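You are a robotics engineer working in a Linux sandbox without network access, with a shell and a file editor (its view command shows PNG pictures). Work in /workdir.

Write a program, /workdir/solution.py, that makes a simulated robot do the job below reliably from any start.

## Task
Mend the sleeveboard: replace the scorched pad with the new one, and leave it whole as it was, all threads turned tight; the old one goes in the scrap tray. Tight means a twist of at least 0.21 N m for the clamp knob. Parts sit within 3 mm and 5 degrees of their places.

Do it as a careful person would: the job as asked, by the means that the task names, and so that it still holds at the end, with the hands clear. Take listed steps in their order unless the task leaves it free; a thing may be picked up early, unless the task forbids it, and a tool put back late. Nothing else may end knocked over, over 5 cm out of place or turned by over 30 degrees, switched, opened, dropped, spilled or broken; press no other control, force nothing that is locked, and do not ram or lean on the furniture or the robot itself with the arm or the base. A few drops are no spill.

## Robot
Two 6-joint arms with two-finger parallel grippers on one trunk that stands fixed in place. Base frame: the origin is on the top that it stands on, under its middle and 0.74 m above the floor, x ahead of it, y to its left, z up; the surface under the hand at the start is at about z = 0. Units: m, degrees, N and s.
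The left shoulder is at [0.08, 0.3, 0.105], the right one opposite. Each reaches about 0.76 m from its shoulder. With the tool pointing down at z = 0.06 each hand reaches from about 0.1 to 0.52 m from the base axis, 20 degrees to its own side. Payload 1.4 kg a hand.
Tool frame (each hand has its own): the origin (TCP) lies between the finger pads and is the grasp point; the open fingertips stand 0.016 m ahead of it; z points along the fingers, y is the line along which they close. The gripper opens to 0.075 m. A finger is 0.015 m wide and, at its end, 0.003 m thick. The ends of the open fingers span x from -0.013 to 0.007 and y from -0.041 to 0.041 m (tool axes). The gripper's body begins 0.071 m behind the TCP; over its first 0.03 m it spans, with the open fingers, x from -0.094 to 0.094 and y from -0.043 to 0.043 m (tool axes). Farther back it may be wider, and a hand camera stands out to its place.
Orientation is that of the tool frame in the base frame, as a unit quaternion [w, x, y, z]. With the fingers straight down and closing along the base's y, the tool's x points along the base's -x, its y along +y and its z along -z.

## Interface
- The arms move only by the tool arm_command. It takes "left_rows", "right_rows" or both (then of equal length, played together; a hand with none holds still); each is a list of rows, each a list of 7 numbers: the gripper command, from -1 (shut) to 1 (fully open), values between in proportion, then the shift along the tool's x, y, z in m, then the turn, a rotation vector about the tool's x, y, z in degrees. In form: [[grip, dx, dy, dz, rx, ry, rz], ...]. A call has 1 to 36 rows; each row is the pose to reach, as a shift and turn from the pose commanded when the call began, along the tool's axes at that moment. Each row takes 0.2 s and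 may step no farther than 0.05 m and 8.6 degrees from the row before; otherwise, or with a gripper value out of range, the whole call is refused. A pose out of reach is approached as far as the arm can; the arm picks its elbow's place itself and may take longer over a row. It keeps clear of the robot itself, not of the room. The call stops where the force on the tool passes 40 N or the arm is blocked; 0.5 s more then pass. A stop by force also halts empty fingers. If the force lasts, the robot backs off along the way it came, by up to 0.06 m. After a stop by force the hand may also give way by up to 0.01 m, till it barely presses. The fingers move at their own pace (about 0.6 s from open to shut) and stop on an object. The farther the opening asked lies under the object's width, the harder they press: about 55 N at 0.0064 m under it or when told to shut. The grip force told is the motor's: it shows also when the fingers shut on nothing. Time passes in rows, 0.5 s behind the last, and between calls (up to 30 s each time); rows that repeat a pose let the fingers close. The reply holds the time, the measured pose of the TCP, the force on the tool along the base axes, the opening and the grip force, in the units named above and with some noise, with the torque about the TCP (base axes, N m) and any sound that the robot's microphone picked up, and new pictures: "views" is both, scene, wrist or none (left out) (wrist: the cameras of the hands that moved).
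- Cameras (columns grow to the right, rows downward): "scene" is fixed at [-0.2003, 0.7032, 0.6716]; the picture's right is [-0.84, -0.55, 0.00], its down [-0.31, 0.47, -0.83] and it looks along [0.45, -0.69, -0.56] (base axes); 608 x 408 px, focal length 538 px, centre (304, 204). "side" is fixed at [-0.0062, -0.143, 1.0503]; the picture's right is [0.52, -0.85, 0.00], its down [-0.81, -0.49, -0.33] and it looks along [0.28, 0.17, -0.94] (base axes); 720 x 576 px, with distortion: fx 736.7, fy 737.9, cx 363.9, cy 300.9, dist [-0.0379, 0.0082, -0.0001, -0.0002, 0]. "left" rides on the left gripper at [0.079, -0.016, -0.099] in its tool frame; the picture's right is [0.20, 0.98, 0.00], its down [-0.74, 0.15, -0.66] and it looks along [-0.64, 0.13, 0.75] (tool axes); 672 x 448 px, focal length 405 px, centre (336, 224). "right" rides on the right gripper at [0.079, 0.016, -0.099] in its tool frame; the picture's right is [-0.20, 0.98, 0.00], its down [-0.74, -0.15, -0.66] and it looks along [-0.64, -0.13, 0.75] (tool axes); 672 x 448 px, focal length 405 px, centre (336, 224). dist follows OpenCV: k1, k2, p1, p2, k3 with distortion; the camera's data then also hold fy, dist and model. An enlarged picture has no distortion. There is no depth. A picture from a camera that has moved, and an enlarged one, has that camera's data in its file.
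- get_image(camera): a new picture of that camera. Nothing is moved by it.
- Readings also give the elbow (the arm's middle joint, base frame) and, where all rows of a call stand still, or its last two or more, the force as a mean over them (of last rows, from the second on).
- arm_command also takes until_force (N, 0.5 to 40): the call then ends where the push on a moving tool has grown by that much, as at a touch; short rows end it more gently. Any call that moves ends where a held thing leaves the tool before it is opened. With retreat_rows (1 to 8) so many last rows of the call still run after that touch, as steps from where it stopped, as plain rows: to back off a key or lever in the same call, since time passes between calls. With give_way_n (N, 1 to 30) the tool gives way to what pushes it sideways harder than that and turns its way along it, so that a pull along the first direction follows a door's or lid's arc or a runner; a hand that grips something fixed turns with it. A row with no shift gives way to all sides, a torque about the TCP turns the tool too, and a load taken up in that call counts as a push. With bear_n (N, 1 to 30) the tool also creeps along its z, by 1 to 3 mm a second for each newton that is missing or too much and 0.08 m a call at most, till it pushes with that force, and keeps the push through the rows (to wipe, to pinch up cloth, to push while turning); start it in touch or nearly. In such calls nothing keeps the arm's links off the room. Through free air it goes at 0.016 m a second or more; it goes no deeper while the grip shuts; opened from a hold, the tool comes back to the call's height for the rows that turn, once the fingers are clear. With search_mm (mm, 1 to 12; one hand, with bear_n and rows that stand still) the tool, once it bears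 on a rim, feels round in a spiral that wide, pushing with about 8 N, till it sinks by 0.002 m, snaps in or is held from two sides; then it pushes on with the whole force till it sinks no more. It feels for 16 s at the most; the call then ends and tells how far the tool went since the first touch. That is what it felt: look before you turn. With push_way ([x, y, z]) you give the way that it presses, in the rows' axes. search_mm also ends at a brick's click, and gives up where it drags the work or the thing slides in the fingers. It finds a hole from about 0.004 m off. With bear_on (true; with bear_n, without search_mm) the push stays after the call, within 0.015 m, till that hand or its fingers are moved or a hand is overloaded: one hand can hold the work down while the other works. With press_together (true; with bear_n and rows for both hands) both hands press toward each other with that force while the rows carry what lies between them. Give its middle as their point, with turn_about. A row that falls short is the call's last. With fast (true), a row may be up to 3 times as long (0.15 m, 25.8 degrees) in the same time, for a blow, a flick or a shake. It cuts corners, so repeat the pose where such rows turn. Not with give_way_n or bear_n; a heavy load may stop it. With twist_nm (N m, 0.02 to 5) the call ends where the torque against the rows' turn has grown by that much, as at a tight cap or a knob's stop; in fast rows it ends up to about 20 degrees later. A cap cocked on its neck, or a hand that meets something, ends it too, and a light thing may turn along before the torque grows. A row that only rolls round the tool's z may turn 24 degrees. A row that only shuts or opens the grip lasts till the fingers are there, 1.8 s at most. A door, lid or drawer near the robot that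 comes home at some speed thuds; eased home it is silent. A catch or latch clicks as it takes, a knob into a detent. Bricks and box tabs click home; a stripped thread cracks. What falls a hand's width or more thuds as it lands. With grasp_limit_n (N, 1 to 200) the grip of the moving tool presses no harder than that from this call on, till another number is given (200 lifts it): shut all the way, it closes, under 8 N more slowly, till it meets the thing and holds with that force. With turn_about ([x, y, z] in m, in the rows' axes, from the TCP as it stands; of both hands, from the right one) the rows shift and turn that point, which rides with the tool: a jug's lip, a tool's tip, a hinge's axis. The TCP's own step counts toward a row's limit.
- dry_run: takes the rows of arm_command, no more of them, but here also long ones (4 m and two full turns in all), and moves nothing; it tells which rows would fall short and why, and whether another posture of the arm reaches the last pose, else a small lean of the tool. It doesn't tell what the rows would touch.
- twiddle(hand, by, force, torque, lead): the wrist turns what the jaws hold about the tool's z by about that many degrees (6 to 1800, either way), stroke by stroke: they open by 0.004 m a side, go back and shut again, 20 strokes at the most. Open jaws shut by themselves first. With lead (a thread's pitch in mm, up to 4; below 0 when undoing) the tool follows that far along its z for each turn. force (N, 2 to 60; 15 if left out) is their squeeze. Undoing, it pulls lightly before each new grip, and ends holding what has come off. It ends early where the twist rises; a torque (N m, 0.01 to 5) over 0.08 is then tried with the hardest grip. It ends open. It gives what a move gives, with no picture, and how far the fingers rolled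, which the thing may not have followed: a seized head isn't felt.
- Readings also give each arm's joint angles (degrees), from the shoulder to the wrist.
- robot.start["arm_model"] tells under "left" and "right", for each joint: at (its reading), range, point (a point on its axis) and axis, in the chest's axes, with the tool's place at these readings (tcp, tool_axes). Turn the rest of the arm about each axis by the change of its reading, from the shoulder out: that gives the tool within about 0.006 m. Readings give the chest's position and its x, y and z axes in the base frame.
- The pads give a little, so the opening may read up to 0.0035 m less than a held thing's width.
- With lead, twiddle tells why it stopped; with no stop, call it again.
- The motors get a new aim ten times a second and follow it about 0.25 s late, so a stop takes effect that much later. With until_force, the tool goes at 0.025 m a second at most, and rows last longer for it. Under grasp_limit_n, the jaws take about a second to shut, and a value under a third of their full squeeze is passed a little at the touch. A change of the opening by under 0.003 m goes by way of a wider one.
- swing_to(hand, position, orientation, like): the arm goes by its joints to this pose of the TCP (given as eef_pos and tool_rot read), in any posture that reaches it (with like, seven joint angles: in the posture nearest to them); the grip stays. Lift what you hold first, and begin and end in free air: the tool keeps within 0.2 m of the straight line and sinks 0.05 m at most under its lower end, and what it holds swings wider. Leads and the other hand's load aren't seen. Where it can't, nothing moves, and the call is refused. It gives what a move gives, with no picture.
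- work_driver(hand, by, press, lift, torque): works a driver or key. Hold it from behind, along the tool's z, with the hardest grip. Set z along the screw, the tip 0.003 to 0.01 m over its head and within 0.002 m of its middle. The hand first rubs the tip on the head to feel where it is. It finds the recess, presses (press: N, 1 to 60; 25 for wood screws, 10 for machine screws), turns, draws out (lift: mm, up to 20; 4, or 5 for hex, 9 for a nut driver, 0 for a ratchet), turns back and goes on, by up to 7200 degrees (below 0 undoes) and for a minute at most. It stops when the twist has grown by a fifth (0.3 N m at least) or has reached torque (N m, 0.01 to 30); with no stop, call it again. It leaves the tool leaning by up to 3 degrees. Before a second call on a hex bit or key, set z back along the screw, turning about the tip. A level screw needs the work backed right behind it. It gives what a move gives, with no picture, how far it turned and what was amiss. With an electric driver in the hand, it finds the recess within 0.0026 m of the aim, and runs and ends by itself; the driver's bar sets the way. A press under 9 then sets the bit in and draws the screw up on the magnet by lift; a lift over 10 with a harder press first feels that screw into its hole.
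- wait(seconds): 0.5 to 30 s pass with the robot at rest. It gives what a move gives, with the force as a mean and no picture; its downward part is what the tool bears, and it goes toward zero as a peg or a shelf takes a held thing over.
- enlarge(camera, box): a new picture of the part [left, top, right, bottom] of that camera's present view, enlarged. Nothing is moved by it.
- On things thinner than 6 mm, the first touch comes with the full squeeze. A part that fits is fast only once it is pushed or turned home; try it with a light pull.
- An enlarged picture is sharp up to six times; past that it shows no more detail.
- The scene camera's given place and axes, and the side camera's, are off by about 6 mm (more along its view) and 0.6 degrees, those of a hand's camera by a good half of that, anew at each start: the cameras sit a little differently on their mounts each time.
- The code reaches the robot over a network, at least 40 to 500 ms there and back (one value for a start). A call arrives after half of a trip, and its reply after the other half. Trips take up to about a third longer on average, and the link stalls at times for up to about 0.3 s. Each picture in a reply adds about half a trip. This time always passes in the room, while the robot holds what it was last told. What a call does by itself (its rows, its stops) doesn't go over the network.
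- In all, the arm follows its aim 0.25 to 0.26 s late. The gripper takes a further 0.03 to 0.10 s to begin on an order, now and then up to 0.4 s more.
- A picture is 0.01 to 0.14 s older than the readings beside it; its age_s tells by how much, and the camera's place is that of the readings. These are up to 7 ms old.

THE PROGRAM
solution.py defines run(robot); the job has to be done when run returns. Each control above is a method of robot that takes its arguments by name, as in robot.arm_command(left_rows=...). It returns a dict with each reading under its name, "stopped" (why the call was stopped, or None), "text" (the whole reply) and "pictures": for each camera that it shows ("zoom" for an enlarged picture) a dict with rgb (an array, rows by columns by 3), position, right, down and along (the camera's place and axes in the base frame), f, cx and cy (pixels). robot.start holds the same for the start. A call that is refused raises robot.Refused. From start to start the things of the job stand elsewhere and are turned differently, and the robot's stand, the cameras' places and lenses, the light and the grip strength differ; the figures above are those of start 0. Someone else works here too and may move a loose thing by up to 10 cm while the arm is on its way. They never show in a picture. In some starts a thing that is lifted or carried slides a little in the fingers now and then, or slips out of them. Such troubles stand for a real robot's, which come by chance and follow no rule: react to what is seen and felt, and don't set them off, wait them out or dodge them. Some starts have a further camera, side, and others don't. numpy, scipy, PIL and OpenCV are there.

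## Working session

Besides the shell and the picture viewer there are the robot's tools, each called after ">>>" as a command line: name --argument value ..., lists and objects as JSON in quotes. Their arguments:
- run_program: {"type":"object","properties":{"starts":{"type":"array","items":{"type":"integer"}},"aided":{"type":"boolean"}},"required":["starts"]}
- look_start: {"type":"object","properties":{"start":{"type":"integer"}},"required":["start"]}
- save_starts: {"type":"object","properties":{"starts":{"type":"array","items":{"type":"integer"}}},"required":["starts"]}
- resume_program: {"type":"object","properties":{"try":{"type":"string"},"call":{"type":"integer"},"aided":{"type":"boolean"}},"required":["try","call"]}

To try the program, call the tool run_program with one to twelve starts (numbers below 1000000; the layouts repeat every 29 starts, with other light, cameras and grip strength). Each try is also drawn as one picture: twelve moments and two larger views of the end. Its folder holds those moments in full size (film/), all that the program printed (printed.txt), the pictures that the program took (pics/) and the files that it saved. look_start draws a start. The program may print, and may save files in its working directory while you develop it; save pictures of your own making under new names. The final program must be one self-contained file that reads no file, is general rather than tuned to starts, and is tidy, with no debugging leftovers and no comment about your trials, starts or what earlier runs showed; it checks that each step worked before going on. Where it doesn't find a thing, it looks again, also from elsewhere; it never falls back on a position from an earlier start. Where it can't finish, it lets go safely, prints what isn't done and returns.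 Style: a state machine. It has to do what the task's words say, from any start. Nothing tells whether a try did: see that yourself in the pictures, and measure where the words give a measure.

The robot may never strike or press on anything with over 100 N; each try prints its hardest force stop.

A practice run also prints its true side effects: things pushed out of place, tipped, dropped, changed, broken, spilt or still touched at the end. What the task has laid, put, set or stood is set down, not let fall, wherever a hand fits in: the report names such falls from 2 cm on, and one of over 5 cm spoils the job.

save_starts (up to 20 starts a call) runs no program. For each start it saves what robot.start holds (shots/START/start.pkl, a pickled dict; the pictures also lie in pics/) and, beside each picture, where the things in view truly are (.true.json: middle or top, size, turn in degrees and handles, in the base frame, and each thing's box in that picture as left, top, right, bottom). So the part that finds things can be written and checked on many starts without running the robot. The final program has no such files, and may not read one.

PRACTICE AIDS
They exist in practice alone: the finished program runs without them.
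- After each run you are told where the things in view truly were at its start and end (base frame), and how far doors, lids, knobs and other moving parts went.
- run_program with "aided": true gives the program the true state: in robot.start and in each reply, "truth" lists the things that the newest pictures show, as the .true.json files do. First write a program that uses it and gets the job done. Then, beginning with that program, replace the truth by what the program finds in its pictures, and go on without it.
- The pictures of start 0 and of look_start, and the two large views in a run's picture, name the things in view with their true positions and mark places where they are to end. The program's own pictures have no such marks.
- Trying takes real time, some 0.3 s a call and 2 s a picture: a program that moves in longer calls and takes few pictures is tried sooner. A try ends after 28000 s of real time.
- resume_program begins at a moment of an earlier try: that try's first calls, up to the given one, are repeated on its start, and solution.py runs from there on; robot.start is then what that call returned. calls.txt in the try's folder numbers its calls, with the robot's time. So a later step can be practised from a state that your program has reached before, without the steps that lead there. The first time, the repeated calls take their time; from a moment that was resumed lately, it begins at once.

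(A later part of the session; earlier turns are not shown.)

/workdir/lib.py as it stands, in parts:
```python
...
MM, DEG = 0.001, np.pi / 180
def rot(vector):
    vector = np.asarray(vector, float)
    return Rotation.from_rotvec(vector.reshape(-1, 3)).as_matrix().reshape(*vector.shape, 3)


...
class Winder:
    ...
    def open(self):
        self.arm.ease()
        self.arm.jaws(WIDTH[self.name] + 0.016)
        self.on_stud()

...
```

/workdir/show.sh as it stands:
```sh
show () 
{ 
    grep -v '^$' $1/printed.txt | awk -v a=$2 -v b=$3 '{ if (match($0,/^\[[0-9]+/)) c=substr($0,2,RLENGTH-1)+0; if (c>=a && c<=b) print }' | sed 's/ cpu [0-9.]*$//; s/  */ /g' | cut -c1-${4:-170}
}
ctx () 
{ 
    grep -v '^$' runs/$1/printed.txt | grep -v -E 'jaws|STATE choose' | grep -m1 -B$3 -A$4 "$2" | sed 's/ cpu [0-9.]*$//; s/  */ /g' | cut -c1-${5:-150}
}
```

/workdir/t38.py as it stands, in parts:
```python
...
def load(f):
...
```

>>> run_program --starts '[300,301,302,303,304,305,306,307,308,309,310,311]' --aided true

```text
start 300: the program ran to its end; ended at 1776 s after 751 calls; force stops 0; side effects: none; picture: runs/028_start300/film.png
truly, at the start (base frame, m): sleeveboard frame middle [0.183, -0.014, 0.06], turned -123.0 degrees; new pad middle [0.351, 0.327, 0.008], turned 13.0 degrees; clamp plate middle [0.129, -0.098, 0.107], turned -123.0 degrees; clamp knob middle [0.145, -0.073, 0.122], turned -123.0 degrees; clamp knob middle [0.112, -0.123, 0.122], turned -123.0 degrees; scorched pad middle [0.182, -0.016, 0.093], turned -123.0 degrees; insulating board middle [0.414, -0.484, 0.014], turned -90.0 degrees; mica sheet middle [0.336, -0.493, 0.014], turned -90.0 degrees; plate rest middle [0.373, -0.511, 0.006], turned -90.0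 degrees; scrap tray middle [0.403, -0.077, 0.013], turned -93.0 degrees; heating element middle [0.492, -0.493, 0.045], turned -90.0 degrees; pressure plate middle [0.258, -0.484, 0.021], turned -90.0 degrees; sleeveboard leaflet middle [0.635, 0.082, 0.133], turned -92.0 degrees
truly, at the end (base frame, m): sleeveboard frame middle [0.184, -0.014, 0.06], turned -123.0 degrees; new pad middle [0.182, -0.015, 0.093], turned -123.0 degrees; clamp plate middle [0.128, -0.097, 0.107], turned -123.0 degrees; clamp knob middle [0.145, -0.073, 0.122], turned -29.0 degrees; clamp knob middle [0.112, -0.123, 0.122], turned 3.0 degrees; scorched pad middle [0.402, -0.077, 0.012], turned -93.0 degrees; scrap tray top [0.403, -0.077, 0.004], turned -93.0 degrees; pressure plate middle [0.258, -0.484, 0.021], turned -90.0 degrees; mica sheet middle [0.336, -0.493, 0.014], turned -90.0 degrees; plate rest middle [0.373, -0.511, 0.006], turned -90.0 degrees; insulating board middle [0.414, -0.484, 0.014], turned -90.0 degrees; heating element middle [0.492, -0.493, 0.045], turned -90.0 degrees; brass thumb nut middle [0.4, -0.66, 0.017], turned -90.0 degrees; ceramic sleeve middle [0.456, -0.66, 0.03], turned -90.0 degrees; ceramic sleeve middle [0.456, -0.705, 0.03], turned -90.0 degrees; soleplate middle [0.283, -0.755, 0.04], turned -90.0 degrees

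start 301: the program ran to its end; ended at 2595 s after 1350 calls; force stops 0; side effects: none; picture: runs/028_start301/film.png
truly, at the start (base frame, m): sleeveboard frame middle [0.265, 0.015, 0.06], turned -99.0 degrees; new pad middle [0.464, 0.314, 0.008], turned -96.0 degrees; clamp plate middle [0.25, -0.084, 0.107], turned -99.0 degrees; clamp knob middle [0.254, -0.054, 0.122], turned -99.0 degrees; clamp knob middle [0.245, -0.113, 0.122], turned -99.0 degrees; scorched pad middle [0.264, 0.013, 0.093], turned -99.0 degrees; scrap tray top [0.432, -0.101, 0.004], turned -96.0 degrees; insulating board middle [0.414, -0.484, 0.014], turned -90.0 degrees; scrap tray middle [0.432, -0.101, 0.013], turned -96.0 degrees; mica sheet middle [0.336, -0.493, 0.014], turned -90.0 degrees; plate rest middle [0.373, -0.511, 0.006], turned -90.0 degrees; heating element middle [0.492, -0.493, 0.045], turned -90.0 degrees; pressure plate middle [0.258, -0.484, 0.021], turned -90.0 degrees; sleeveboard leaflet middle [0.636, 0.082, 0.133], turned -92.0 degrees
truly, at the end (base frame, m): sleeveboard frame middle [0.266, 0.015, 0.06], turned -99.0 degrees; new pad middle [0.268, 0.013, 0.093], turned -100.0 degrees; clamp plate middle [0.251, -0.083, 0.107], turned -99.0 degrees; clamp knob middle [0.255, -0.054, 0.122], turned -71.0 degrees; clamp knob middle [0.246, -0.114, 0.122], turned -65.0 degrees; scorched pad middle [0.432, -0.101, 0.012], turned -96.0 degrees; scrap tray top [0.432, -0.101, 0.004], turned -96.0 degrees; pressure plate middle [0.258, -0.484, 0.021], turned -90.0 degrees; mica sheet middle [0.336, -0.493, 0.014], turned -90.0 degrees; plate rest middle [0.373, -0.511, 0.006], turned -90.0 degrees; insulating board middle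 [0.414, -0.484, 0.014], turned -90.0 degrees; heating element middle [0.492, -0.493, 0.045], turned -90.0 degrees; brass thumb nut middle [0.4, -0.66, 0.017], turned -90.0 degrees; ceramic sleeve middle [0.456, -0.66, 0.03], turned -90.0 degrees; ceramic sleeve middle [0.456, -0.705, 0.03], turned -90.0 degrees; soleplate middle [0.283, -0.755, 0.04], turned -90.0 degrees

start 302: the program ran to its end; ended at 2052 s after 773 calls; force stops 0; side effects: none; picture: runs/028_start302/film.png
truly, at the start (base frame, m): sleeveboard frame middle [0.226, -0.054, 0.06], turned -120.0 degrees; new pad middle [0.311, 0.28, 0.008], turned 14.0 degrees; clamp plate middle [0.177, -0.141, 0.107], turned -120.0 degrees; clamp knob middle [0.191, -0.115, 0.122], turned -120.0 degrees; clamp knob middle [0.162, -0.167, 0.122], turned -120.0 degrees; scorched pad middle [0.225, -0.056, 0.093], turned -120.0 degrees; scrap tray top [0.463, -0.035, 0.004], turned -93.0 degrees; insulating board middle [0.414, -0.384, 0.014], turned -90.0 degrees; mica sheet middle [0.336, -0.393, 0.014], turned -90.0 degrees; plate rest middle [0.373, -0.411, 0.006], turned -90.0 degrees; heating element middle [0.492, -0.393, 0.045], turned -90.0 degrees; brass thumb nut middle [0.4, -0.56, 0.017], turned -90.0 degrees; ceramic sleeve middle [0.456, -0.56, 0.03], turned -90.0 degrees; scrap tray middle [0.463, -0.035, 0.013], turned -93.0 degrees; sleeveboard leaflet middle [0.646, 0.136, 0.133], turned -89.0 degrees; ceramic sleeve middle [0.456, -0.605, 0.03], turned -90.0 degrees
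truly, at the end (base frame, m): sleeveboard frame middle [0.225, -0.054, 0.06], turned -120.0 degrees; new pad middle [0.224, -0.057, 0.093], turned -120.0 degrees; clamp plate middle [0.175, -0.14, 0.107], turned -120.0 degrees; clamp knob middle [0.19, -0.115, 0.122], turned -33.0 degrees; clamp knob middle [0.159, -0.166, 0.122], turned 31.0 degrees; scorched pad middle [0.462, -0.035, 0.012], turned -93.0 degrees; scrap tray top [0.463, -0.035, 0.004], turned -93.0 degrees; pressure plate middle [0.258, -0.384, 0.021], turned -90.0 degrees; mica sheet middle [0.336, -0.393, 0.014], turned -90.0 degrees; plate rest middle [0.373, -0.411, 0.006], turned -90.0 degrees; insulating board middle [0.414, -0.384, 0.014], turned -90.0 degrees; brass thumb nut middle [0.4, -0.56, 0.017], turned -90.0 degrees; ceramic sleeve middle [0.456, -0.56, 0.03], turned -90.0 degrees; soleplate middle [0.283, -0.655, 0.04], turned -90.0 degrees; heating element middle [0.492, -0.393, 0.045], turned -90.0 degrees; ceramic sleeve middle [0.456, -0.605, 0.03], turned -90.0 degrees

start 303: the program ran to its end; ended at 1993 s after 846 calls; force stops 0; side effects: none; picture: runs/028_start303/film.png
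truly, at the start (base frame, m): sleeveboard frame middle [0.221, 0.105, 0.06], turned -65.0 degrees; new pad middle [0.338, 0.475, 0.008], turned 18.0 degrees; clamp plate middle [0.263, 0.014, 0.107], turned -65.0 degrees; clamp knob middle [0.25, 0.041, 0.122], turned -65.0 degrees; clamp knob middle [0.275, -0.013, 0.122], turned -65.0 degrees; scorched pad middle [0.222, 0.102, 0.093], turned -65.0 degrees; scrap tray top [0.43, -0.052, 0.004], turned -93.0 degrees; insulating board middle [0.414, -0.384, 0.014], turned -90.0 degrees; mica sheet middle [0.336, -0.393, 0.014], turned -90.0 degrees; plate rest middle [0.373, -0.411, 0.006], turned -90.0 degrees; heating element middle [0.492, -0.393, 0.045], turned -90.0 degrees; pressure plate middle [0.258, -0.384, 0.021], turned -90.0 degrees; scrap tray middle [0.43, -0.052, 0.013], turned -93.0 degrees; sleeveboard leaflet middle [0.619, 0.117, 0.133], turned -87.0 degrees; parts board middle [0.428, -0.66, 0.012], turned -90.0 degrees; iron leaflet middle [0.637, -0.66, 0.133], turned -90.0 degrees
truly, at the end (base frame, m): sleeveboard frame middle [0.221, 0.105, 0.06], turned -65.0 degrees; new pad middle [0.221, 0.103, 0.093], turned -65.0 degrees; clamp plate middle [0.263, 0.013, 0.107], turned -66.0 degrees; clamp knob middle [0.25, 0.041, 0.122], turned -80.0 degrees; clamp knob middle [0.275, -0.013, 0.122], turned -53.0 degrees; scorched pad middle [0.432, -0.051, 0.012], turned -93.0 degrees; scrap tray top [0.43, -0.052, 0.004], turned -93.0 degrees; pressure plate middle [0.258, -0.384, 0.021], turned -90.0 degrees; mica sheet middle [0.336, -0.393, 0.014], turned -90.0 degrees; plate rest middle [0.373, -0.411, 0.006], turned -90.0 degrees; insulating board middle [0.414, -0.384, 0.014],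 turned -90.0 degrees; brass thumb nut middle [0.4, -0.56, 0.017], turned -90.0 degrees; ceramic sleeve middle [0.456, -0.56, 0.03], turned -90.0 degrees; heating element middle [0.492, -0.393, 0.045], turned -90.0 degrees; soleplate middle [0.283, -0.655, 0.04], turned -90.0 degrees; ceramic sleeve middle [0.456, -0.605, 0.03], turned -90.0 degrees

start 304: the program ran to its end; ended at 1711 s after 772 calls; force stops 0; side effects: none; picture: runs/028_start304/film.png
truly, at the start (base frame, m): sleeveboard frame middle [0.286, -0.073, 0.06], turned -89.0 degrees; new pad middle [0.298, 0.278, 0.008], turned 25.0 degrees; clamp plate middle [0.288, -0.173, 0.107], turned -89.0 degrees; clamp knob middle [0.288, -0.143, 0.122], turned -89.0 degrees; clamp knob middle [0.289, -0.203, 0.122], turned -89.0 degrees; scorched pad middle [0.286, -0.075, 0.093], turned -89.0 degrees; scrap tray top [0.431, -0.029, 0.004], turned -85.0 degrees; pressure plate middle [0.258, -0.484, 0.021], turned -90.0 degrees; mica sheet middle [0.336, -0.493, 0.014], turned -90.0 degrees; insulating board middle [0.414, -0.484, 0.014], turned -90.0 degrees; plate rest middle [0.373, -0.511, 0.006], turned -90.0 degrees; heating element middle [0.492, -0.493, 0.045], turned -90.0 degrees; scrap tray middle [0.431, -0.029, 0.013], turned -85.0 degrees; sleeveboard leaflet middle [0.641, 0.073, 0.133], turned -92.0 degrees; ceramic sleeve middle [0.456, -0.66, 0.03], turned -90.0 degrees; ceramic sleeve middle [0.456, -0.705, 0.03], turned -90.0 degrees
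truly, at the end (base frame, m): sleeveboard frame middle [0.286, -0.073, 0.06], turned -89.0 degrees; new pad middle [0.287, -0.075, 0.093], turned -89.0 degrees; clamp plate middle [0.289, -0.172, 0.107], turned -89.0 degrees; clamp knob middle [0.288, -0.143, 0.122], turned -85.0 degrees; clamp knob middle [0.289, -0.203, 0.122], turned -91.0 degrees; scorched pad middle [0.432, -0.029, 0.012], turned -85.0 degrees; scrap tray top [0.431, -0.029, 0.004], turned -85.0 degrees; pressure plate middle [0.258, -0.484, 0.021], turned -90.0 degrees; mica sheet middle [0.336, -0.493, 0.014], turned -90.0 degrees; plate rest middle [0.373, -0.511, 0.006], turned -90.0 degrees; insulating board middle [0.414, -0.484, 0.014], turned -90.0 degrees; heating element middle [0.492, -0.493, 0.045], turned -90.0 degrees; brass thumb nut middle [0.4, -0.66, 0.017], turned -90.0 degrees; ceramic sleeve middle [0.456, -0.66, 0.03], turned -90.0 degrees; ceramic sleeve middle [0.456, -0.705, 0.03], turned -90.0 degrees; soleplate middle [0.283, -0.755, 0.04], turned -90.0 degrees

start 305: the program ran to its end; ended at 1917 s after 755 calls; force stops 0; side effects: none; picture: runs/028_start305/film.png
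truly, at the start (base frame, m): sleeveboard frame middle [0.235, 0.152, 0.06], turned -80.0 degrees; new pad middle [0.41, 0.245, 0.008], turned 89.0 degrees; clamp plate middle [0.253, 0.054, 0.107], turned -80.0 degrees; clamp knob middle [0.247, 0.083, 0.122], turned -80.0 degrees; clamp knob middle [0.258, 0.024, 0.122], turned -80.0 degrees; scorched pad middle [0.235, 0.15, 0.093], turned -80.0 degrees; scrap tray top [0.399, -0.203, 0.004], turned -92.0 degrees; scrap tray middle [0.399, -0.203, 0.013], turned -92.0 degrees; insulating board middle [0.414, -0.484, 0.014], turned -90.0 degrees; mica sheet middle [0.336, -0.493, 0.014], turned -90.0 degrees; plate rest middle [0.373, -0.511, 0.006], turned -90.0 degrees; heating element middle [0.492, -0.493, 0.045], turned -90.0 degrees; pressure plate middle [0.258, -0.484, 0.021], turned -90.0 degrees; sleeveboard leaflet middle [0.605, -0.004, 0.133], turned -91.0 degrees; brass thumb nut middle [0.4, -0.66, 0.017], turned -90.0 degrees
truly, at the end (base frame, m): sleeveboard frame middle [0.235, 0.152, 0.06], turned -80.0 degrees; new pad middle [0.235, 0.151, 0.093], turned -80.0 degrees; clamp plate middle [0.252, 0.054, 0.107], turned -80.0 degrees; clamp knob middle [0.247, 0.083, 0.122], turned -68.0 degrees; clamp knob middle [0.258, 0.024, 0.122], turned 180.0 degrees; scorched pad middle [0.4, -0.202, 0.012], turned -93.0 degrees; scrap tray top [0.399, -0.203, 0.004], turned -92.0 degrees; pressure plate middle [0.258, -0.484, 0.021], turned -90.0 degrees; mica sheet middle [0.336, -0.493, 0.014], turned -90.0 degrees; plate rest middle [0.373, -0.511, 0.006], turned -90.0 degrees; insulating board middle [0.414, -0.484, 0.014], turned -90.0 degrees; heating element middle [0.492, -0.493, 0.045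], turned -90.0 degrees; brass thumb nut middle [0.4, -0.66, 0.017], turned -90.0 degrees; scrap tray middle [0.399, -0.203, 0.013], turned -92.0 degrees; ceramic sleeve middle [0.456, -0.66, 0.03], turned -90.0 degrees; ceramic sleeve middle [0.456, -0.705, 0.03], turned -90.0 degrees

start 306: the program ran to its end; ended at 1973 s after 876 calls; force stops 0; side effects: none; picture: runs/028_start306/film.png
truly, at the start (base frame, m): sleeveboard frame middle [0.203, -0.067, 0.06], turned -86.0 degrees; new pad middle [0.281, 0.374, 0.008], turned 93.0 degrees; clamp plate middle [0.21, -0.167, 0.107], turned -86.0 degrees; clamp knob middle [0.208, -0.137, 0.122], turned -86.0 degrees; clamp knob middle [0.212, -0.197, 0.122], turned -86.0 degrees; scorched pad middle [0.203, -0.07, 0.093], turned -86.0 degrees; scrap tray top [0.365, -0.154, 0.004], turned -87.0 degrees; scrap tray middle [0.365, -0.154, 0.013], turned -87.0 degrees; insulating board middle [0.414, -0.484, 0.014], turned -90.0 degrees; mica sheet middle [0.336, -0.493, 0.014], turned -90.0 degrees; plate rest middle [0.373, -0.511, 0.006], turned -90.0 degrees; heating element middle [0.492, -0.493, 0.045], turned -90.0 degrees; pressure plate middle [0.258, -0.484, 0.021], turned -90.0 degrees; sleeveboard leaflet middle [0.612, 0.089, 0.133], turned -89.0 degrees; brass thumb nut middle [0.4, -0.66, 0.017], turned -90.0 degrees; ceramic sleeve middle [0.456, -0.66, 0.03], turned -90.0 degrees
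truly, at the end (base frame, m): sleeveboard frame middle [0.203, -0.067, 0.06], turned -86.0 degrees; new pad middle [0.203, -0.071, 0.093], turned -86.0 degrees; clamp plate middle [0.21, -0.166, 0.107], turned -86.0 degrees; clamp knob middle [0.208, -0.137, 0.122], turned -17.0 degrees; clamp knob middle [0.212, -0.197, 0.122], turned 77.0 degrees; scorched pad middle [0.364, -0.154, 0.012], turned -87.0 degrees; scrap tray top [0.364, -0.154, 0.004], turned -87.0 degrees; pressure plate middle [0.258, -0.484, 0.021], turned -90.0 degrees; mica sheet middle [0.336, -0.493, 0.014], turned -90.0 degrees; plate rest middle [0.373, -0.511, 0.006], turned -90.0 degrees; insulating board middle [0.414, -0.484, 0.014], turned -90.0 degrees; heating element middle [0.492, -0.493, 0.045], turned -90.0 degrees; brass thumb nut middle [0.4, -0.66, 0.017], turned -90.0 degrees; scrap tray middle [0.364, -0.154, 0.013], turned -87.0 degrees; ceramic sleeve middle [0.456, -0.66, 0.03], turned -90.0 degrees; ceramic sleeve middle [0.456, -0.705, 0.03], turned -90.0 degrees

start 307: the program ran to its end; ended at 2028 s after 844 calls; force stops 0; side effects: none; picture: runs/028_start307/film.png
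truly, at the start (base frame, m): sleeveboard frame middle [0.199, -0.05, 0.06], turned -111.0 degrees; new pad middle [0.421, 0.367, 0.008], turned -96.0 degrees; clamp plate middle [0.164, -0.144, 0.107], turned -111.0 degrees; clamp knob middle [0.174, -0.116, 0.122], turned -111.0 degrees; clamp knob middle [0.153, -0.172, 0.122], turned -111.0 degrees; scorched pad middle [0.198, -0.053, 0.093], turned -111.0 degrees; scrap tray top [0.442, -0.138, 0.004], turned -89.0 degrees; scrap tray middle [0.442, -0.138, 0.013], turned -89.0 degrees; insulating board middle [0.414, -0.484, 0.014], turned -90.0 degrees; mica sheet middle [0.336, -0.493, 0.014], turned -90.0 degrees; plate rest middle [0.373, -0.511, 0.006], turned -90.0 degrees; heating element middle [0.492, -0.493, 0.045], turned -90.0 degrees; pressure plate middle [0.258, -0.484, 0.021], turned -90.0 degrees; sleeveboard leaflet middle [0.632, 0.103, 0.133], turned -91.0 degrees; brass thumb nut middle [0.4, -0.66, 0.017], turned -90.0 degrees; ceramic sleeve middle [0.456, -0.66, 0.03], turned -90.0 degrees
truly, at the end (base frame, m): sleeveboard frame middle [0.199, -0.052, 0.06], turned -111.0 degrees; new pad middle [0.199, -0.054, 0.093], turned -111.0 degrees; clamp plate middle [0.164, -0.146, 0.107], turned -111.0 degrees; clamp knob middle [0.174, -0.117, 0.122], turned -84.0 degrees; clamp knob middle [0.153, -0.173, 0.122], turned 145.0 degrees; scorched pad middle [0.441, -0.141, 0.012], turned -89.0 degrees; pressure plate middle [0.258, -0.484, 0.021], turned -90.0 degrees; mica sheet middle [0.336, -0.493, 0.014], turned -90.0 degrees; plate rest middle [0.373, -0.511, 0.006], turned -90.0 degrees; insulating board middle [0.414, -0.484, 0.014], turned -90.0 degrees; heating element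 middle [0.492, -0.493, 0.045], turned -90.0 degrees; brass thumb nut middle [0.4, -0.66, 0.017], turned -90.0 degrees; ceramic sleeve middle [0.456, -0.66, 0.03], turned -90.0 degrees; soleplate middle [0.283, -0.755, 0.04], turned -90.0 degrees; ceramic sleeve middle [0.456, -0.705, 0.03], turned -90.0 degrees; scrap tray middle [0.442, -0.138, 0.013], turned -90.0 degrees

start 308: the program ran to its end; ended at 1849 s after 751 calls; force stops 0; side effects: none; picture: runs/028_start308/film.png
truly, at the start (base frame, m): sleeveboard frame middle [0.132, 0.034, 0.06], turned -94.0 degrees; new pad middle [0.307, 0.344, 0.008], turned 67.0 degrees; clamp plate middle [0.125, -0.065, 0.107], turned -94.0 degrees; clamp knob middle [0.127, -0.035, 0.122], turned -94.0 degrees; clamp knob middle [0.122, -0.095, 0.122], turned -94.0 degrees; scorched pad middle [0.132, 0.032, 0.093], turned -94.0 degrees; scrap tray top [0.342, -0.052, 0.004], turned -100.0 degrees; insulating board middle [0.364, -0.434, 0.014], turned -90.0 degrees; heating element middle [0.442, -0.443, 0.045], turned -90.0 degrees; plate rest middle [0.323, -0.461, 0.006], turned -90.0 degrees; mica sheet middle [0.286, -0.443, 0.014], turned -90.0 degrees; pressure plate middle [0.208, -0.434, 0.021], turned -90.0 degrees; scrap tray middle [0.342, -0.052, 0.013], turned -100.0 degrees; sleeveboard leaflet middle [0.554, -0.035, 0.133], turned -89.0 degrees
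truly, at the end (base frame, m): sleeveboard frame middle [0.132, 0.034, 0.06], turned -94.0 degrees; new pad middle [0.132, 0.031, 0.093], turned -95.0 degrees; clamp plate middle [0.125, -0.067, 0.107], turned -94.0 degrees; clamp knob middle [0.127, -0.036, 0.122], turned -24.0 degrees; clamp knob middle [0.122, -0.096, 0.122], turned 122.0 degrees; scorched pad middle [0.343, -0.053, 0.012], turned -100.0 degrees; scrap tray top [0.342, -0.052, 0.004], turned -100.0 degrees; pressure plate middle [0.208, -0.434, 0.021], turned -90.0 degrees; mica sheet middle [0.286, -0.443, 0.014], turned -90.0 degrees; plate rest middle [0.323, -0.461, 0.006], turned -90.0 degrees; insulating board middle [0.364, -0.434, 0.014], turned -90.0 degrees; heating element middle [0.442, -0.443, 0.045], turned -90.0 degrees; brass thumb nut middle [0.35, -0.61, 0.017], turned -90.0 degrees; ceramic sleeve middle [0.406, -0.61, 0.03], turned -90.0 degrees; ceramic sleeve middle [0.406, -0.655, 0.03], turned -90.0 degrees; soleplate middle [0.233, -0.705, 0.04], turned -90.0 degrees

start 309: the program ran to its end; ended at 1881 s after 852 calls; force stops 0; side effects: none; picture: runs/028_start309/film.png
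truly, at the start (base frame, m): sleeveboard frame middle [0.167, -0.02, 0.06], turned -74.0 degrees; new pad middle [0.32, 0.313, 0.008], turned -152.0 degrees; clamp plate middle [0.194, -0.117, 0.107], turned -74.0 degrees; clamp knob middle [0.186, -0.088, 0.122], turned -74.0 degrees; clamp knob middle [0.202, -0.146, 0.122], turned -74.0 degrees; scorched pad middle [0.168, -0.023, 0.093], turned -74.0 degrees; scrap tray top [0.408, -0.107, 0.004], turned -97.0 degrees; scrap tray middle [0.408, -0.107, 0.013], turned -97.0 degrees; insulating board middle [0.414, -0.484, 0.014], turned -90.0 degrees; mica sheet middle [0.336, -0.493, 0.014], turned -90.0 degrees; plate rest middle [0.373, -0.511, 0.006], turned -90.0 degrees; heating element middle [0.492, -0.493, 0.045], turned -90.0 degrees; pressure plate middle [0.258, -0.484, 0.021], turned -90.0 degrees; sleeveboard leaflet middle [0.633, 0.131, 0.133], turned -85.0 degrees; brass thumb nut middle [0.4, -0.66, 0.017], turned -90.0 degrees; ceramic sleeve middle [0.456, -0.66, 0.03], turned -90.0 degrees
truly, at the end (base frame, m): sleeveboard frame middle [0.169, -0.02, 0.06], turned -75.0 degrees; new pad middle [0.169, -0.022, 0.093], turned -75.0 degrees; clamp plate middle [0.196, -0.117, 0.107], turned -75.0 degrees; clamp knob middle [0.187, -0.088, 0.122], turned 56.0 degrees; scorched pad middle [0.409, -0.107, 0.012], turned -98.0 degrees; scrap tray top [0.408, -0.107, 0.004], turned -97.0 degrees; pressure plate middle [0.258, -0.484, 0.021], turned -90.0 degrees; mica sheet middle [0.336, -0.493, 0.014], turned -90.0 degrees; plate rest middle [0.373, -0.511, 0.006], turned -90.0 degrees; insulating board middle [0.414, -0.484, 0.014], turned -90.0 degrees; heating element middle [0.492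, -0.493, 0.045], turned -90.0 degrees; brass thumb nut middle [0.4, -0.66, 0.017], turned -90.0 degrees; ceramic sleeve middle [0.456, -0.66, 0.03], turned -90.0 degrees; scrap tray middle [0.408, -0.107, 0.013], turned -97.0 degrees; ceramic sleeve middle [0.456, -0.705, 0.03], turned -90.0 degrees; soleplate middle [0.283, -0.755, 0.04], turned -90.0 degrees

start 310: the program ran to its end; ended at 1584 s after 758 calls; force stops 0; side effects: none; picture: runs/028_start310/film.png
truly, at the start (base frame, m): sleeveboard frame middle [0.259, 0.063, 0.06], turned -109.0 degrees; new pad middle [0.415, 0.261, 0.008], turned -86.0 degrees; clamp plate middle [0.227, -0.032, 0.107], turned -109.0 degrees; clamp knob middle [0.236, -0.004, 0.122], turned -109.0 degrees; clamp knob middle [0.217, -0.06, 0.122], turned -109.0 degrees; scorched pad middle [0.258, 0.06, 0.093], turned -109.0 degrees; scrap tray top [0.426, -0.12, 0.004], turned -90.0 degrees; scrap tray middle [0.426, -0.12, 0.013], turned -90.0 degrees; insulating board middle [0.414, -0.484, 0.014], turned -90.0 degrees; mica sheet middle [0.336, -0.493, 0.014], turned -90.0 degrees; plate rest middle [0.373, -0.511, 0.006], turned -90.0 degrees; heating element middle [0.492, -0.493, 0.045], turned -90.0 degrees; pressure plate middle [0.258, -0.484, 0.021], turned -90.0 degrees; sleeveboard leaflet middle [0.608, 0.064, 0.133], turned -91.0 degrees; brass thumb nut middle [0.4, -0.66, 0.017], turned -90.0 degrees; ceramic sleeve middle [0.456, -0.66, 0.03], turned -90.0 degrees
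truly, at the end (base frame, m): sleeveboard frame middle [0.259, 0.062, 0.06], turned -109.0 degrees; new pad middle [0.259, 0.06, 0.093], turned -109.0 degrees; clamp plate middle [0.227, -0.033, 0.107], turned -109.0 degrees; clamp knob middle [0.236, -0.004, 0.122], turned -102.0 degrees; clamp knob middle [0.217, -0.061, 0.122], turned -59.0 degrees; scorched pad middle [0.426, -0.12, 0.012], turned -90.0 degrees; scrap tray top [0.426, -0.12, 0.004], turned -90.0 degrees; pressure plate middle [0.258, -0.484, 0.021], turned -90.0 degrees; mica sheet middle [0.336, -0.493, 0.014], turned -90.0 degrees; plate rest middle [0.373, -0.511, 0.006], turned -90.0 degrees; insulating board middle [0.414, -0.484, 0.014], turned -90.0 degrees; heating element middle [0.492, -0.493, 0.045], turned -90.0 degrees; brass thumb nut middle [0.4, -0.66, 0.017], turned -90.0 degrees; ceramic sleeve middle [0.456, -0.66, 0.03], turned -90.0 degrees; ceramic sleeve middle [0.456, -0.705, 0.03], turned -90.0 degrees; soleplate middle [0.283, -0.755, 0.04], turned -90.0 degrees

start 311: the program ran to its end; ended at 2136 s after 775 calls; force stops 0; side effects: none; picture: runs/028_start311/film.png
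truly, at the start (base frame, m): sleeveboard frame middle [0.181, 0.04, 0.06], turned -66.0 degrees; new pad middle [0.412, 0.276, 0.008], turned -119.0 degrees; clamp plate middle [0.221, -0.051, 0.107], turned -66.0 degrees; clamp knob middle [0.209, -0.024, 0.122], turned -66.0 degrees; clamp knob middle [0.233, -0.079, 0.122], turned -66.0 degrees; scorched pad middle [0.182, 0.038, 0.093], turned -66.0 degrees; scrap tray top [0.405, -0.081, 0.004], turned -91.0 degrees; insulating board middle [0.414, -0.434, 0.014], turned -90.0 degrees; mica sheet middle [0.336, -0.443, 0.014], turned -90.0 degrees; plate rest middle [0.373, -0.461, 0.006], turned -90.0 degrees; heating element middle [0.492, -0.443, 0.045], turned -90.0 degrees; pressure plate middle [0.258, -0.434, 0.021], turned -90.0 degrees; scrap tray middle [0.405, -0.081, 0.013], turned -91.0 degrees; brass thumb nut middle [0.4, -0.61, 0.017], turned -90.0 degrees; ceramic sleeve middle [0.456, -0.61, 0.03], turned -90.0 degrees; sleeveboard leaflet middle [0.629, 0.031, 0.133], turned -91.0 degrees
truly, at the end (base frame, m): sleeveboard frame middle [0.183, 0.041, 0.06], turned -66.0 degrees; new pad middle [0.185, 0.04, 0.093], turned -67.0 degrees; clamp plate middle [0.223, -0.05, 0.107], turned -65.0 degrees; clamp knob middle [0.211, -0.023, 0.122], turned 158.0 degrees; clamp knob middle [0.235, -0.078, 0.122], turned -21.0 degrees; scorched pad middle [0.405, -0.082, 0.012], turned -92.0 degrees; scrap tray top [0.405, -0.081, 0.004], turned -91.0 degrees; pressure plate middle [0.258, -0.434, 0.021], turned -90.0 degrees; mica sheet middle [0.336, -0.443, 0.014], turned -90.0 degrees; plate rest middle [0.373, -0.461, 0.006], turned -90.0 degrees; insulating board middle [0.414, -0.434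, 0.014], turned -90.0 degrees; brass thumb nut middle [0.4, -0.61, 0.017], turned -90.0 degrees; heating element middle [0.492, -0.443, 0.045], turned -90.0 degrees; ceramic sleeve middle [0.456, -0.61, 0.03], turned -90.0 degrees; soleplate middle [0.283, -0.705, 0.04], turned -90.0 degrees; ceramic sleeve middle [0.456, -0.655, 0.03], turned -90.0 degrees
```

```bash
cd /workdir; for d in runs/028_*; do echo "$d $(grep -c Trouble $d/printed.txt) $(grep -E 'mended|Not done|Error' $d/printed.txt | cut -c1-100) $(grep END $d/printed.txt | cut -c1-30)"; grep Trouble $d/printed.txt | cut -c1-130 | uniq -c; done
```

```text
runs/028_start300 0 The sleeveboard is mended. [751 1776s] END wall 2316 [arr
runs/028_start301 2 The sleeveboard is mended. [1350 2595s] END wall 2862 [ar
      2 Trouble: the new pad does not go over the studs.
runs/028_start302 0 The sleeveboard is mended. [773 2052s] END wall 2524 [arr
runs/028_start303 1 The sleeveboard is mended. [846 1993s] END wall 2465 [arr
      1 Trouble: the left hand stopped in row 8 (left hand): the held thing left the tool; the commanded pose is now the measured one.
runs/028_start304 0 The sleeveboard is mended. [772 1711s] END wall 2190 [arr
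runs/028_start305 0 The sleeveboard is mended. [755 1917s] END wall 2108 [arr
runs/028_start306 2 The sleeveboard is mended. [876 1973s] END wall 2451 [arr
      1 Trouble: the right hand could not be lifted: stopped in row 14 (right hand): the held thing left the tool; the commanded pose is n
      1 Trouble: the right hand could not be lifted: stopped in row 9 (right hand): the held thing left the tool; the commanded pose is no
runs/028_start307 1 The sleeveboard is mended. [844 2028s] END wall 2637 [arr
      1 Trouble: the plate is not seen where it was.
runs/028_start308 0 The sleeveboard is mended. [751 1849s] END wall 2462 [arr
runs/028_start309 1 The sleeveboard is mended. [852 1880s] END wall 2453 [arr
      1 Trouble: the first knob is not seen where it was.
runs/028_start310 0 The sleeveboard is mended. [758 1584s] END wall 1972 [arr
runs/028_start311 0 The sleeveboard is mended. [775 2136s] END wall 2431 [arr
```

```bash
cd /workdir; . ./show.sh; cat > t49.py <<'E'
import pickle,glob,numpy as np,sys
from lib import *
for d in sorted(glob.glob('runs/02[268]_*')):
    try: O=pickle.load(open(d+'/obs.pkl','rb'))[0]
    except Exception: continue
    def rel(t,n):
        f=t['sleeveboard frame'][0];p=t[n][0]
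        return (rot(-Z*f['yaw']*DEG)@(np.array(p['centre'])-f['centre'])*1e3)[:2],p['yaw']-f['yaw']
    a=[rel(o['truth'],'new pad') for o in O[-25:] if 'new pad' in o['truth'] and 'sleeveboard frame' in o['truth']]
    b=[rel(o['truth'],'scorched pad') for o in O[:6] if 'scorched pad' in o['truth'] and 'sleeveboard frame' in o['truth']]
    if a and b: print(d[5:],'new',np.mean([x[0] for x in a],0).round(1),np.mean([x[1] for x in a]).round(1),'old',np.mean([x[0] for x in b],0).round(1))
print(O[-1]['truth']['new pad'])
E
OMP_NUM_THREADS=1 python t49.py; grep -n -m1 "STATE fit_part" runs/028_start301/printed.txt
```

```text
022_start106 new [3.2 0.2] -0.2 old [3.2 0.1]
022_start107 new [ 1.3 -0.6] 0.0 old [3.2 0. ]
022_start108 new [ 3.2 -0.3] 1.0 old [2.2 0.1]
022_start110 new [1.4 1. ] 0.0 old [ 3. -0.]
022_start111 new [1.8 0.8] 0.0 old [ 2.2 -0.1]
022_start112 new [ 1.8 -1.4] 0.0 old [2.2 0.6]
022_start113 new [ 3.2 -0.1] 0.0 old [ 3.2 -0.1]
022_start114 new [2.9 0.6] 0.0 old [2.  0.4]
022_start115 new [1.4 0.2] 0.0 old [ 2.2 -0.3]
022_start118 new [1.8 0.8] 0.0 old [ 2.2 -0.1]
022_start121 new [1.9 1.2] 0.0 old [3.  0.2]
022_start130 new [ 3.  -0.1] 0.0 old [ 2. -0.]
026_start102 new [-23.6  80.2] 67.6 old [ 2.  -0.3]
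026_start108 new [1.7 1.4] -1.0 old [2.2 0.1]
026_start115 new [ 1.6 -1.1] 0.0 old [ 2.2 -0.3]
026_start201 new [2.9 0.6] -1.0 old [2.  0.4]
026_start204 new [2.2 0.3] -1.0 old [ 2.1 -0.7]
026_start207 new [2.2 0.1] 0.0 old [ 3.1 -0.4]
026_start211 new [ 3.1 -0.3] 0.0 old [ 2.2 -0.6]
026_start233 new [3.7 2.5] 0.0 old [ 2.1 -0.7]
026_start240 new [2.8 1.6] 0.0 old [ 2.2 -0.6]
026_start88 new [3.  0.4] 0.0 old [ 2.1 -0.7]
026_start94 new [ 2.7 -1.4] 0.0 old [ 3.1 -0.5]
026_start98 new [1.2 1.2] 0.0 old [ 2.1 -0.7]
028_start300 new [ 1.9 -1.1] 0.0 old [2.2 0.3]
028_start301 new [1.7 2.3] -1.0 old [ 2.1 -0.7]
028_start302 new [3.1 0.6] 0.0 old [2.2 0.1]
028_start303 new [ 1.8 -0.8] 0.0 old [ 3.1 -0.4]
028_start304 new [2. 1.] 0.0 old [ 2. -0.]
028_start305 new [ 1.  -0.2] 0.0 old [ 2.  -0.3]
028_start306 new [ 3.8 -0.3] 0.0 old [ 3.  -0.2]
028_start307 new [2.2 0.9] 0.0 old [3.2 0.1]
028_start308 new [2.9 1. ] -0.2 old [2.  0.1]
028_start309 new [2.1 0.2] 0.0 old [3.2 0.1]
028_start310 new [1.9 0.7] 0.0 old [3.2 0. ]
028_start311 new [1.7 1.4] -1.0 old [2.2 0.1]
[{'name': 'new pad', 'centre': [0.185, 0.04, 0.093], 'size': [0.305, 0.056, 0.016], 'yaw': -67.0, 'tilt': 0, 'foot_top_z': [0.085, 0.101]}]
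266:[369 830s] STATE fit_part ['new pad'] wall 1205
```

```bash
cd /workdir; . ./show.sh; show runs/028_start301 369 480 150 | grep -v -E "doubt|jaws" | head -70; grep -n -E "Trouble" runs/028_start301/printed.txt
```

```text
[369 830s] track right old pad True 1.00/168 1.00/168 moved 1.0mm 0.1deg err -8.6 -7.0 0.0 yaw 0.2 tilt 0.0/0 0.4s
[369 830s] track right frame True 0.78/25 0.78/25 0.91/21 moved 3.5mm 0.5deg err -9.1 -6.5 -0.2 yaw 0.7 tilt 0.3/0 1.4s
[369 830s] note_support old pad tray
[369 830s] STATE choose wall 1205
[369 830s] STATE fit_part ['new pad'] wall 1205
[369 830s] transfer new pad left x -33 lean 20 
[371 838s] travel right to [ 240. -426. 187.] off 2.8
[378 852s] travel left to [448. 243. 69.] off 1.9
[380 853s] track left new pad True 1.00/105 1.00/105 moved 1.8mm 0.3deg err -10.3 -6.5 0.2 yaw 0.4 tilt 0.0/0 0.2s
[380 853s] track left frame True 0.70/43 1.00/42 moved 8.8mm 0.7deg err -3.3 1.3 0.2 yaw 0.1 tilt 0.3/0 0.4s
[389 865s] lower left left -1.0 side [-0.6 0.2] F [-4. -0.2 0.4]
[396 875s] track left new pad True 0.99/111 0.99/111 moved 0.1mm 0.2deg err -10.1 -5.9 0.6 yaw -0.3 tilt 1.2/1 0.3s
[398 886s] travel left to [311. -58. 155.] off 1.3
[400 887s] track left new pad True 0.99/111 0.99/111 moved 0.1mm 0.0deg err -8.6 -7.9 -0.4 yaw -0.1 tilt 0.3/0 0.2s
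[402 888s] track left frame True 0.84/70 0.94/69 0.94/69 moved 6.2mm 0.4deg err -3.2 -0.5 0.2 yaw 0.2 tilt 0.3/0 1.2s
[409 898s] track left new pad True 0.97/111 0.97/111 moved 0.0mm 0.1deg err -7.1 -7.2 -1.1 yaw 0.2 tilt 0.2/0 0.2s
[418 911s] lower left left 4.8 side [-0.1 -0.4] F [0.4 1.4 3.9]
[420 917s] travel left to [311. -60. 155.] off 1.8
[422 918s] track left new pad True 0.99/111 0.99/112 moved 0.0mm 0.0deg err -7.9 -6.8 -1.6 yaw 0.4 tilt 0.3/0 0.2s
[424 920s] track left frame True 0.86/68 0.95/69 moved 4.4mm 0.1deg err -4.0 -1.4 0.2 yaw 0.1 tilt 0.3/0 0.2s
[431 929s] track left new pad True 0.98/111 0.98/111 moved 0.0mm 0.0deg err -7.5 -7.1 -1.3 yaw 0.1 tilt 0.2/0 0.3s
[440 942s] lower left left 4.7 side [ 0.2 -0.3] F [ 1.9 -1.6 7. ]
[443 948s] travel left to [311. -61. 155.] off 0.7
[445 949s] track left new pad True 1.00/111 1.00/111 moved 0.0mm 0.0deg err -8.4 -7.3 -1.5 yaw -0.0 tilt 0.2/0 0.2s
[447 951s] track left frame True 0.88/69 0.93/69 moved 3.8mm 0.1deg err -4.5 -2.0 0.2 yaw 0.0 tilt 0.3/0 0.3s
[451 957s] track left new pad True 0.98/111 0.98/111 moved 0.0mm 0.0deg err -6.9 -7.5 -1.2 yaw -0.1 tilt 0.3/0 0.2s
[460 969s] lower left left 5.0 side [-0.1 -0.3] F [ 1.6 -2.8 3.7]
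[462 975s] travel left to [310. -62. 155.] off 1.2
[464 976s] track left new pad True 0.99/111 0.99/111 moved 0.0mm 0.0deg err -8.2 -7.0 -1.3 yaw 0.3 tilt 0.3/0 0.2s
[466 978s] track left frame True 0.94/68 0.96/68 moved 2.8mm 0.2deg err -5.0 -2.5 0.2 yaw 0.0 tilt 0.3/0 0.3s
[470 984s] track left new pad True 0.99/111 0.99/111 moved 0.0mm 0.0deg err -7.6 -6.9 -1.0 yaw -0.0 tilt 0.2/1 0.2s
[477 994s] lower left left 4.3 side [-0.1 -0.9] F [ 0.9 -0.6 3.9]
336:Trouble: the new pad does not go over the studs.
400:Trouble: the new pad does not go over the studs.
```

```bash
cd /workdir; . ./show.sh; for s in 303 306; do grep -v '^$' runs/028_start$s/printed.txt | grep -v -E "jaws|STATE choose|doubt" | grep -B3 -A9 "^Trouble" | sed 's/ cpu [0-9.]*$//; s/  */ /g' | cut -c1-130; done; for s in 307 309; do ctx 028_start$s "^Trouble" 2 5 130; done
```

```text
[398 954s] lower left left 0.5 side [ 0.4 -0.1] F [ 0.8 -0.4 1.5]
[402 960s] track left new pad True 0.99/113 0.99/113 moved 0.5mm 0.2deg err 0.2 -6.3 0.4 yaw 0.5 tilt 0.7/1 0.2s
[403 963s] !! stopped in row 8 (left hand): the held thing left the tool; the commanded pose is now the measured one
Trouble: the left hand stopped in row 8 (left hand): the held thing left the tool; the commanded pose is now the measured one.
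[403 963s] STATE recover wall 1287
[409 971s] STATE search ['new pad'] wall 1290
[411 971s] track side new pad True 0.95/269 0.95/269 moved 28.3mm 1.7deg err -1.1 -9.2 0.2 yaw -0.4 tilt 0.0/0 0.4s
[411 971s] track scene new pad True 0.99/275 0.99/274 moved 1.0mm 0.1deg err -0.5 -8.7 0.1 yaw -0.3 tilt 0.0/0 0.2s
[411 971s] find new pad True err -0.5 -8.7 0.1 yaw -0.3 tilt 0.0/0
[412 980s] travel left to [337. 526. 94.] off 2.4
[416 982s] track left new pad True 0.99/132 0.99/132 moved 2.3mm 0.8deg err 0.2 -9.4 0.0 yaw 0.0 tilt 0.1/0 0.2s
[416 982s] track side new pad True 0.94/270 0.95/269 moved 0.7mm 0.1deg err -0.4 -8.9 0.2 yaw -0.1 tilt 0.1/0 0.2s
[416 982s] track scene new pad True 0.99/259 0.99/258 moved 0.3mm 0.0deg err -0.3 -8.7 0.1 yaw -0.1 tilt 0.1/0 0.2s
[331 814s] track right old pad True 0.96/151 moved 0.2mm 0.0deg err -3.7 -1.4 -0.6 yaw 0.3 tilt 0.2/0 0.1s
[340 828s] lower right left -0.3 side [-0.4 0.1] F [1.2 1.6 1.8]
[342 834s] !! stopped in row 14 (right hand): the held thing left the tool; the commanded pose is now the measured one
Trouble: the right hand could not be lifted: stopped in row 14 (right hand): the held thing left the tool; the commanded pose is n
[342 834s] STATE recover wall 1191
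[348 841s] STATE search ['old pad'] wall 1193
[350 841s] track scene old pad True 0.88/134 0.88/134 moved 0.6mm 0.6deg err -3.7 -0.6 -0.6 yaw -0.2 tilt 0.2/0 0.2s
[350 841s] track side old pad True 0.92/252 0.92/249 moved 0.8mm 0.1deg err -3.6 -0.5 -0.6 yaw -0.2 tilt 0.2/0 0.3s
[350 841s] find old pad True err -3.6 -0.5 -0.6 yaw -0.2 tilt 0.2/0
[351 851s] travel right to [ 227. -143. 135.] off 1.0
[355 852s] track right old pad True 0.90/132 0.90/132 moved 1.9mm 0.5deg err -2.8 -1.1 -0.5 yaw 0.1 tilt 0.1/0 0.4s
[355 852s] track scene old pad True 0.91/150 0.91/152 moved 1.1mm 0.1deg err -3.7 -1.3 -0.6 yaw 0.1 tilt 0.2/0 0.3s
[355 852s] track side old pad True 0.95/242 0.95/243 moved 0.8mm 0.1deg err -3.6 -1.0 -0.6 yaw -0.0 tilt 0.2/0 0.3s
--
[507 1117s] track right frame True 0.91/33 0.91/33 moved 0.4mm 0.1deg err -3.7 -1.5 -0.7 yaw 0.2 tilt 0.1/0 0.1s
[513 1127s] lower right left -0.2 side [-1.9 -0.5] F [0.7 0. 0.1]
[516 1132s] !! stopped in row 9 (right hand): the held thing left the tool; the commanded pose is now the measured one
Trouble: the right hand could not be lifted: stopped in row 9 (right hand): the held thing left the tool; the commanded pose is no
[516 1132s] STATE recover wall 1397
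[522 1141s] STATE search ['plate'] wall 1401
[524 1141s] track side plate True 0.72/132 0.69/130 moved 15.2mm 7.5deg err 42.8 -270.0 0.1 yaw 76.5 tilt 0.0/0 0.2s
[524 1141s] find plate True err 42.8 -270.0 0.1 yaw 76.5 tilt 0.0/0
[525 1150s] travel right to [ 282. -615. 99.] off 2.1
[529 1151s] find plate False 
[530 1160s] travel right to [ 267. -225. 187.] off 2.6
[534 1162s] track right plate True 0.93/166 0.93/166 moved 0.8mm 1.6deg err -2.4 -0.2 -0.1 yaw 0.6 tilt 0.0/0 0.3s
[534 1162s] track side plate True 0.98/91 0.98/91 moved 1.6mm 0.0deg err -4.0 0.1 -0.3 yaw 0.6 tilt 0.0/0 0.2s
[432 1044s] travel right to [ 294. -315. 53.] off 0.8
[434 1046s] track right plate False 0.07/133 0.27/164 moved 0.0mm 0.0deg err 49.4 37.6 -0.3 yaw -1.7 tilt 0.1/0 0.3s
Trouble: the plate is not seen where it was.
[434 1046s] STATE recover wall 1384
[439 1054s] STATE search ['plate'] wall 1387
[441 1054s] track side plate True 0.73/118 0.71/112 moved 19.9mm 16.1deg err 55.6 -219.0 0.0 yaw -76.9 tilt 0.0/0 0.3s
[441 1054s] find plate True err 55.6 -219.0 0.0 yaw -76.9 tilt 0.0/0
[442 1058s] travel right to [ 322. -475. 103.] off 1.5
[533 1068s] track right first knob False 0.00/56 0.07/50 moved 0.0mm 0.0deg err 25.1 -96.9 -1.4 yaw 0.0 tilt 0.0/0 0.2s
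[533 1068s] track right frame True 0.95/33 0.94/33 moved 1.1mm 0.2deg err -5.0 -24.0 0.9 yaw -1.4 tilt 0.1/0 0.1s
Trouble: the first knob is not seen where it was.
[533 1068s] STATE recover wall 1248
[538 1076s] STATE search ['first knob'] wall 1251
[540 1076s] find first knob False 
[541 1080s] travel right to [ 267. -225. 187.] off 1.0
[545 1081s] track right first knob True 1.00/58 1.00/58 moved 21.8mm 0.8deg err -0.9 -25.4 -0.1 yaw 0.0 tilt 0.0/0 0.1s
```

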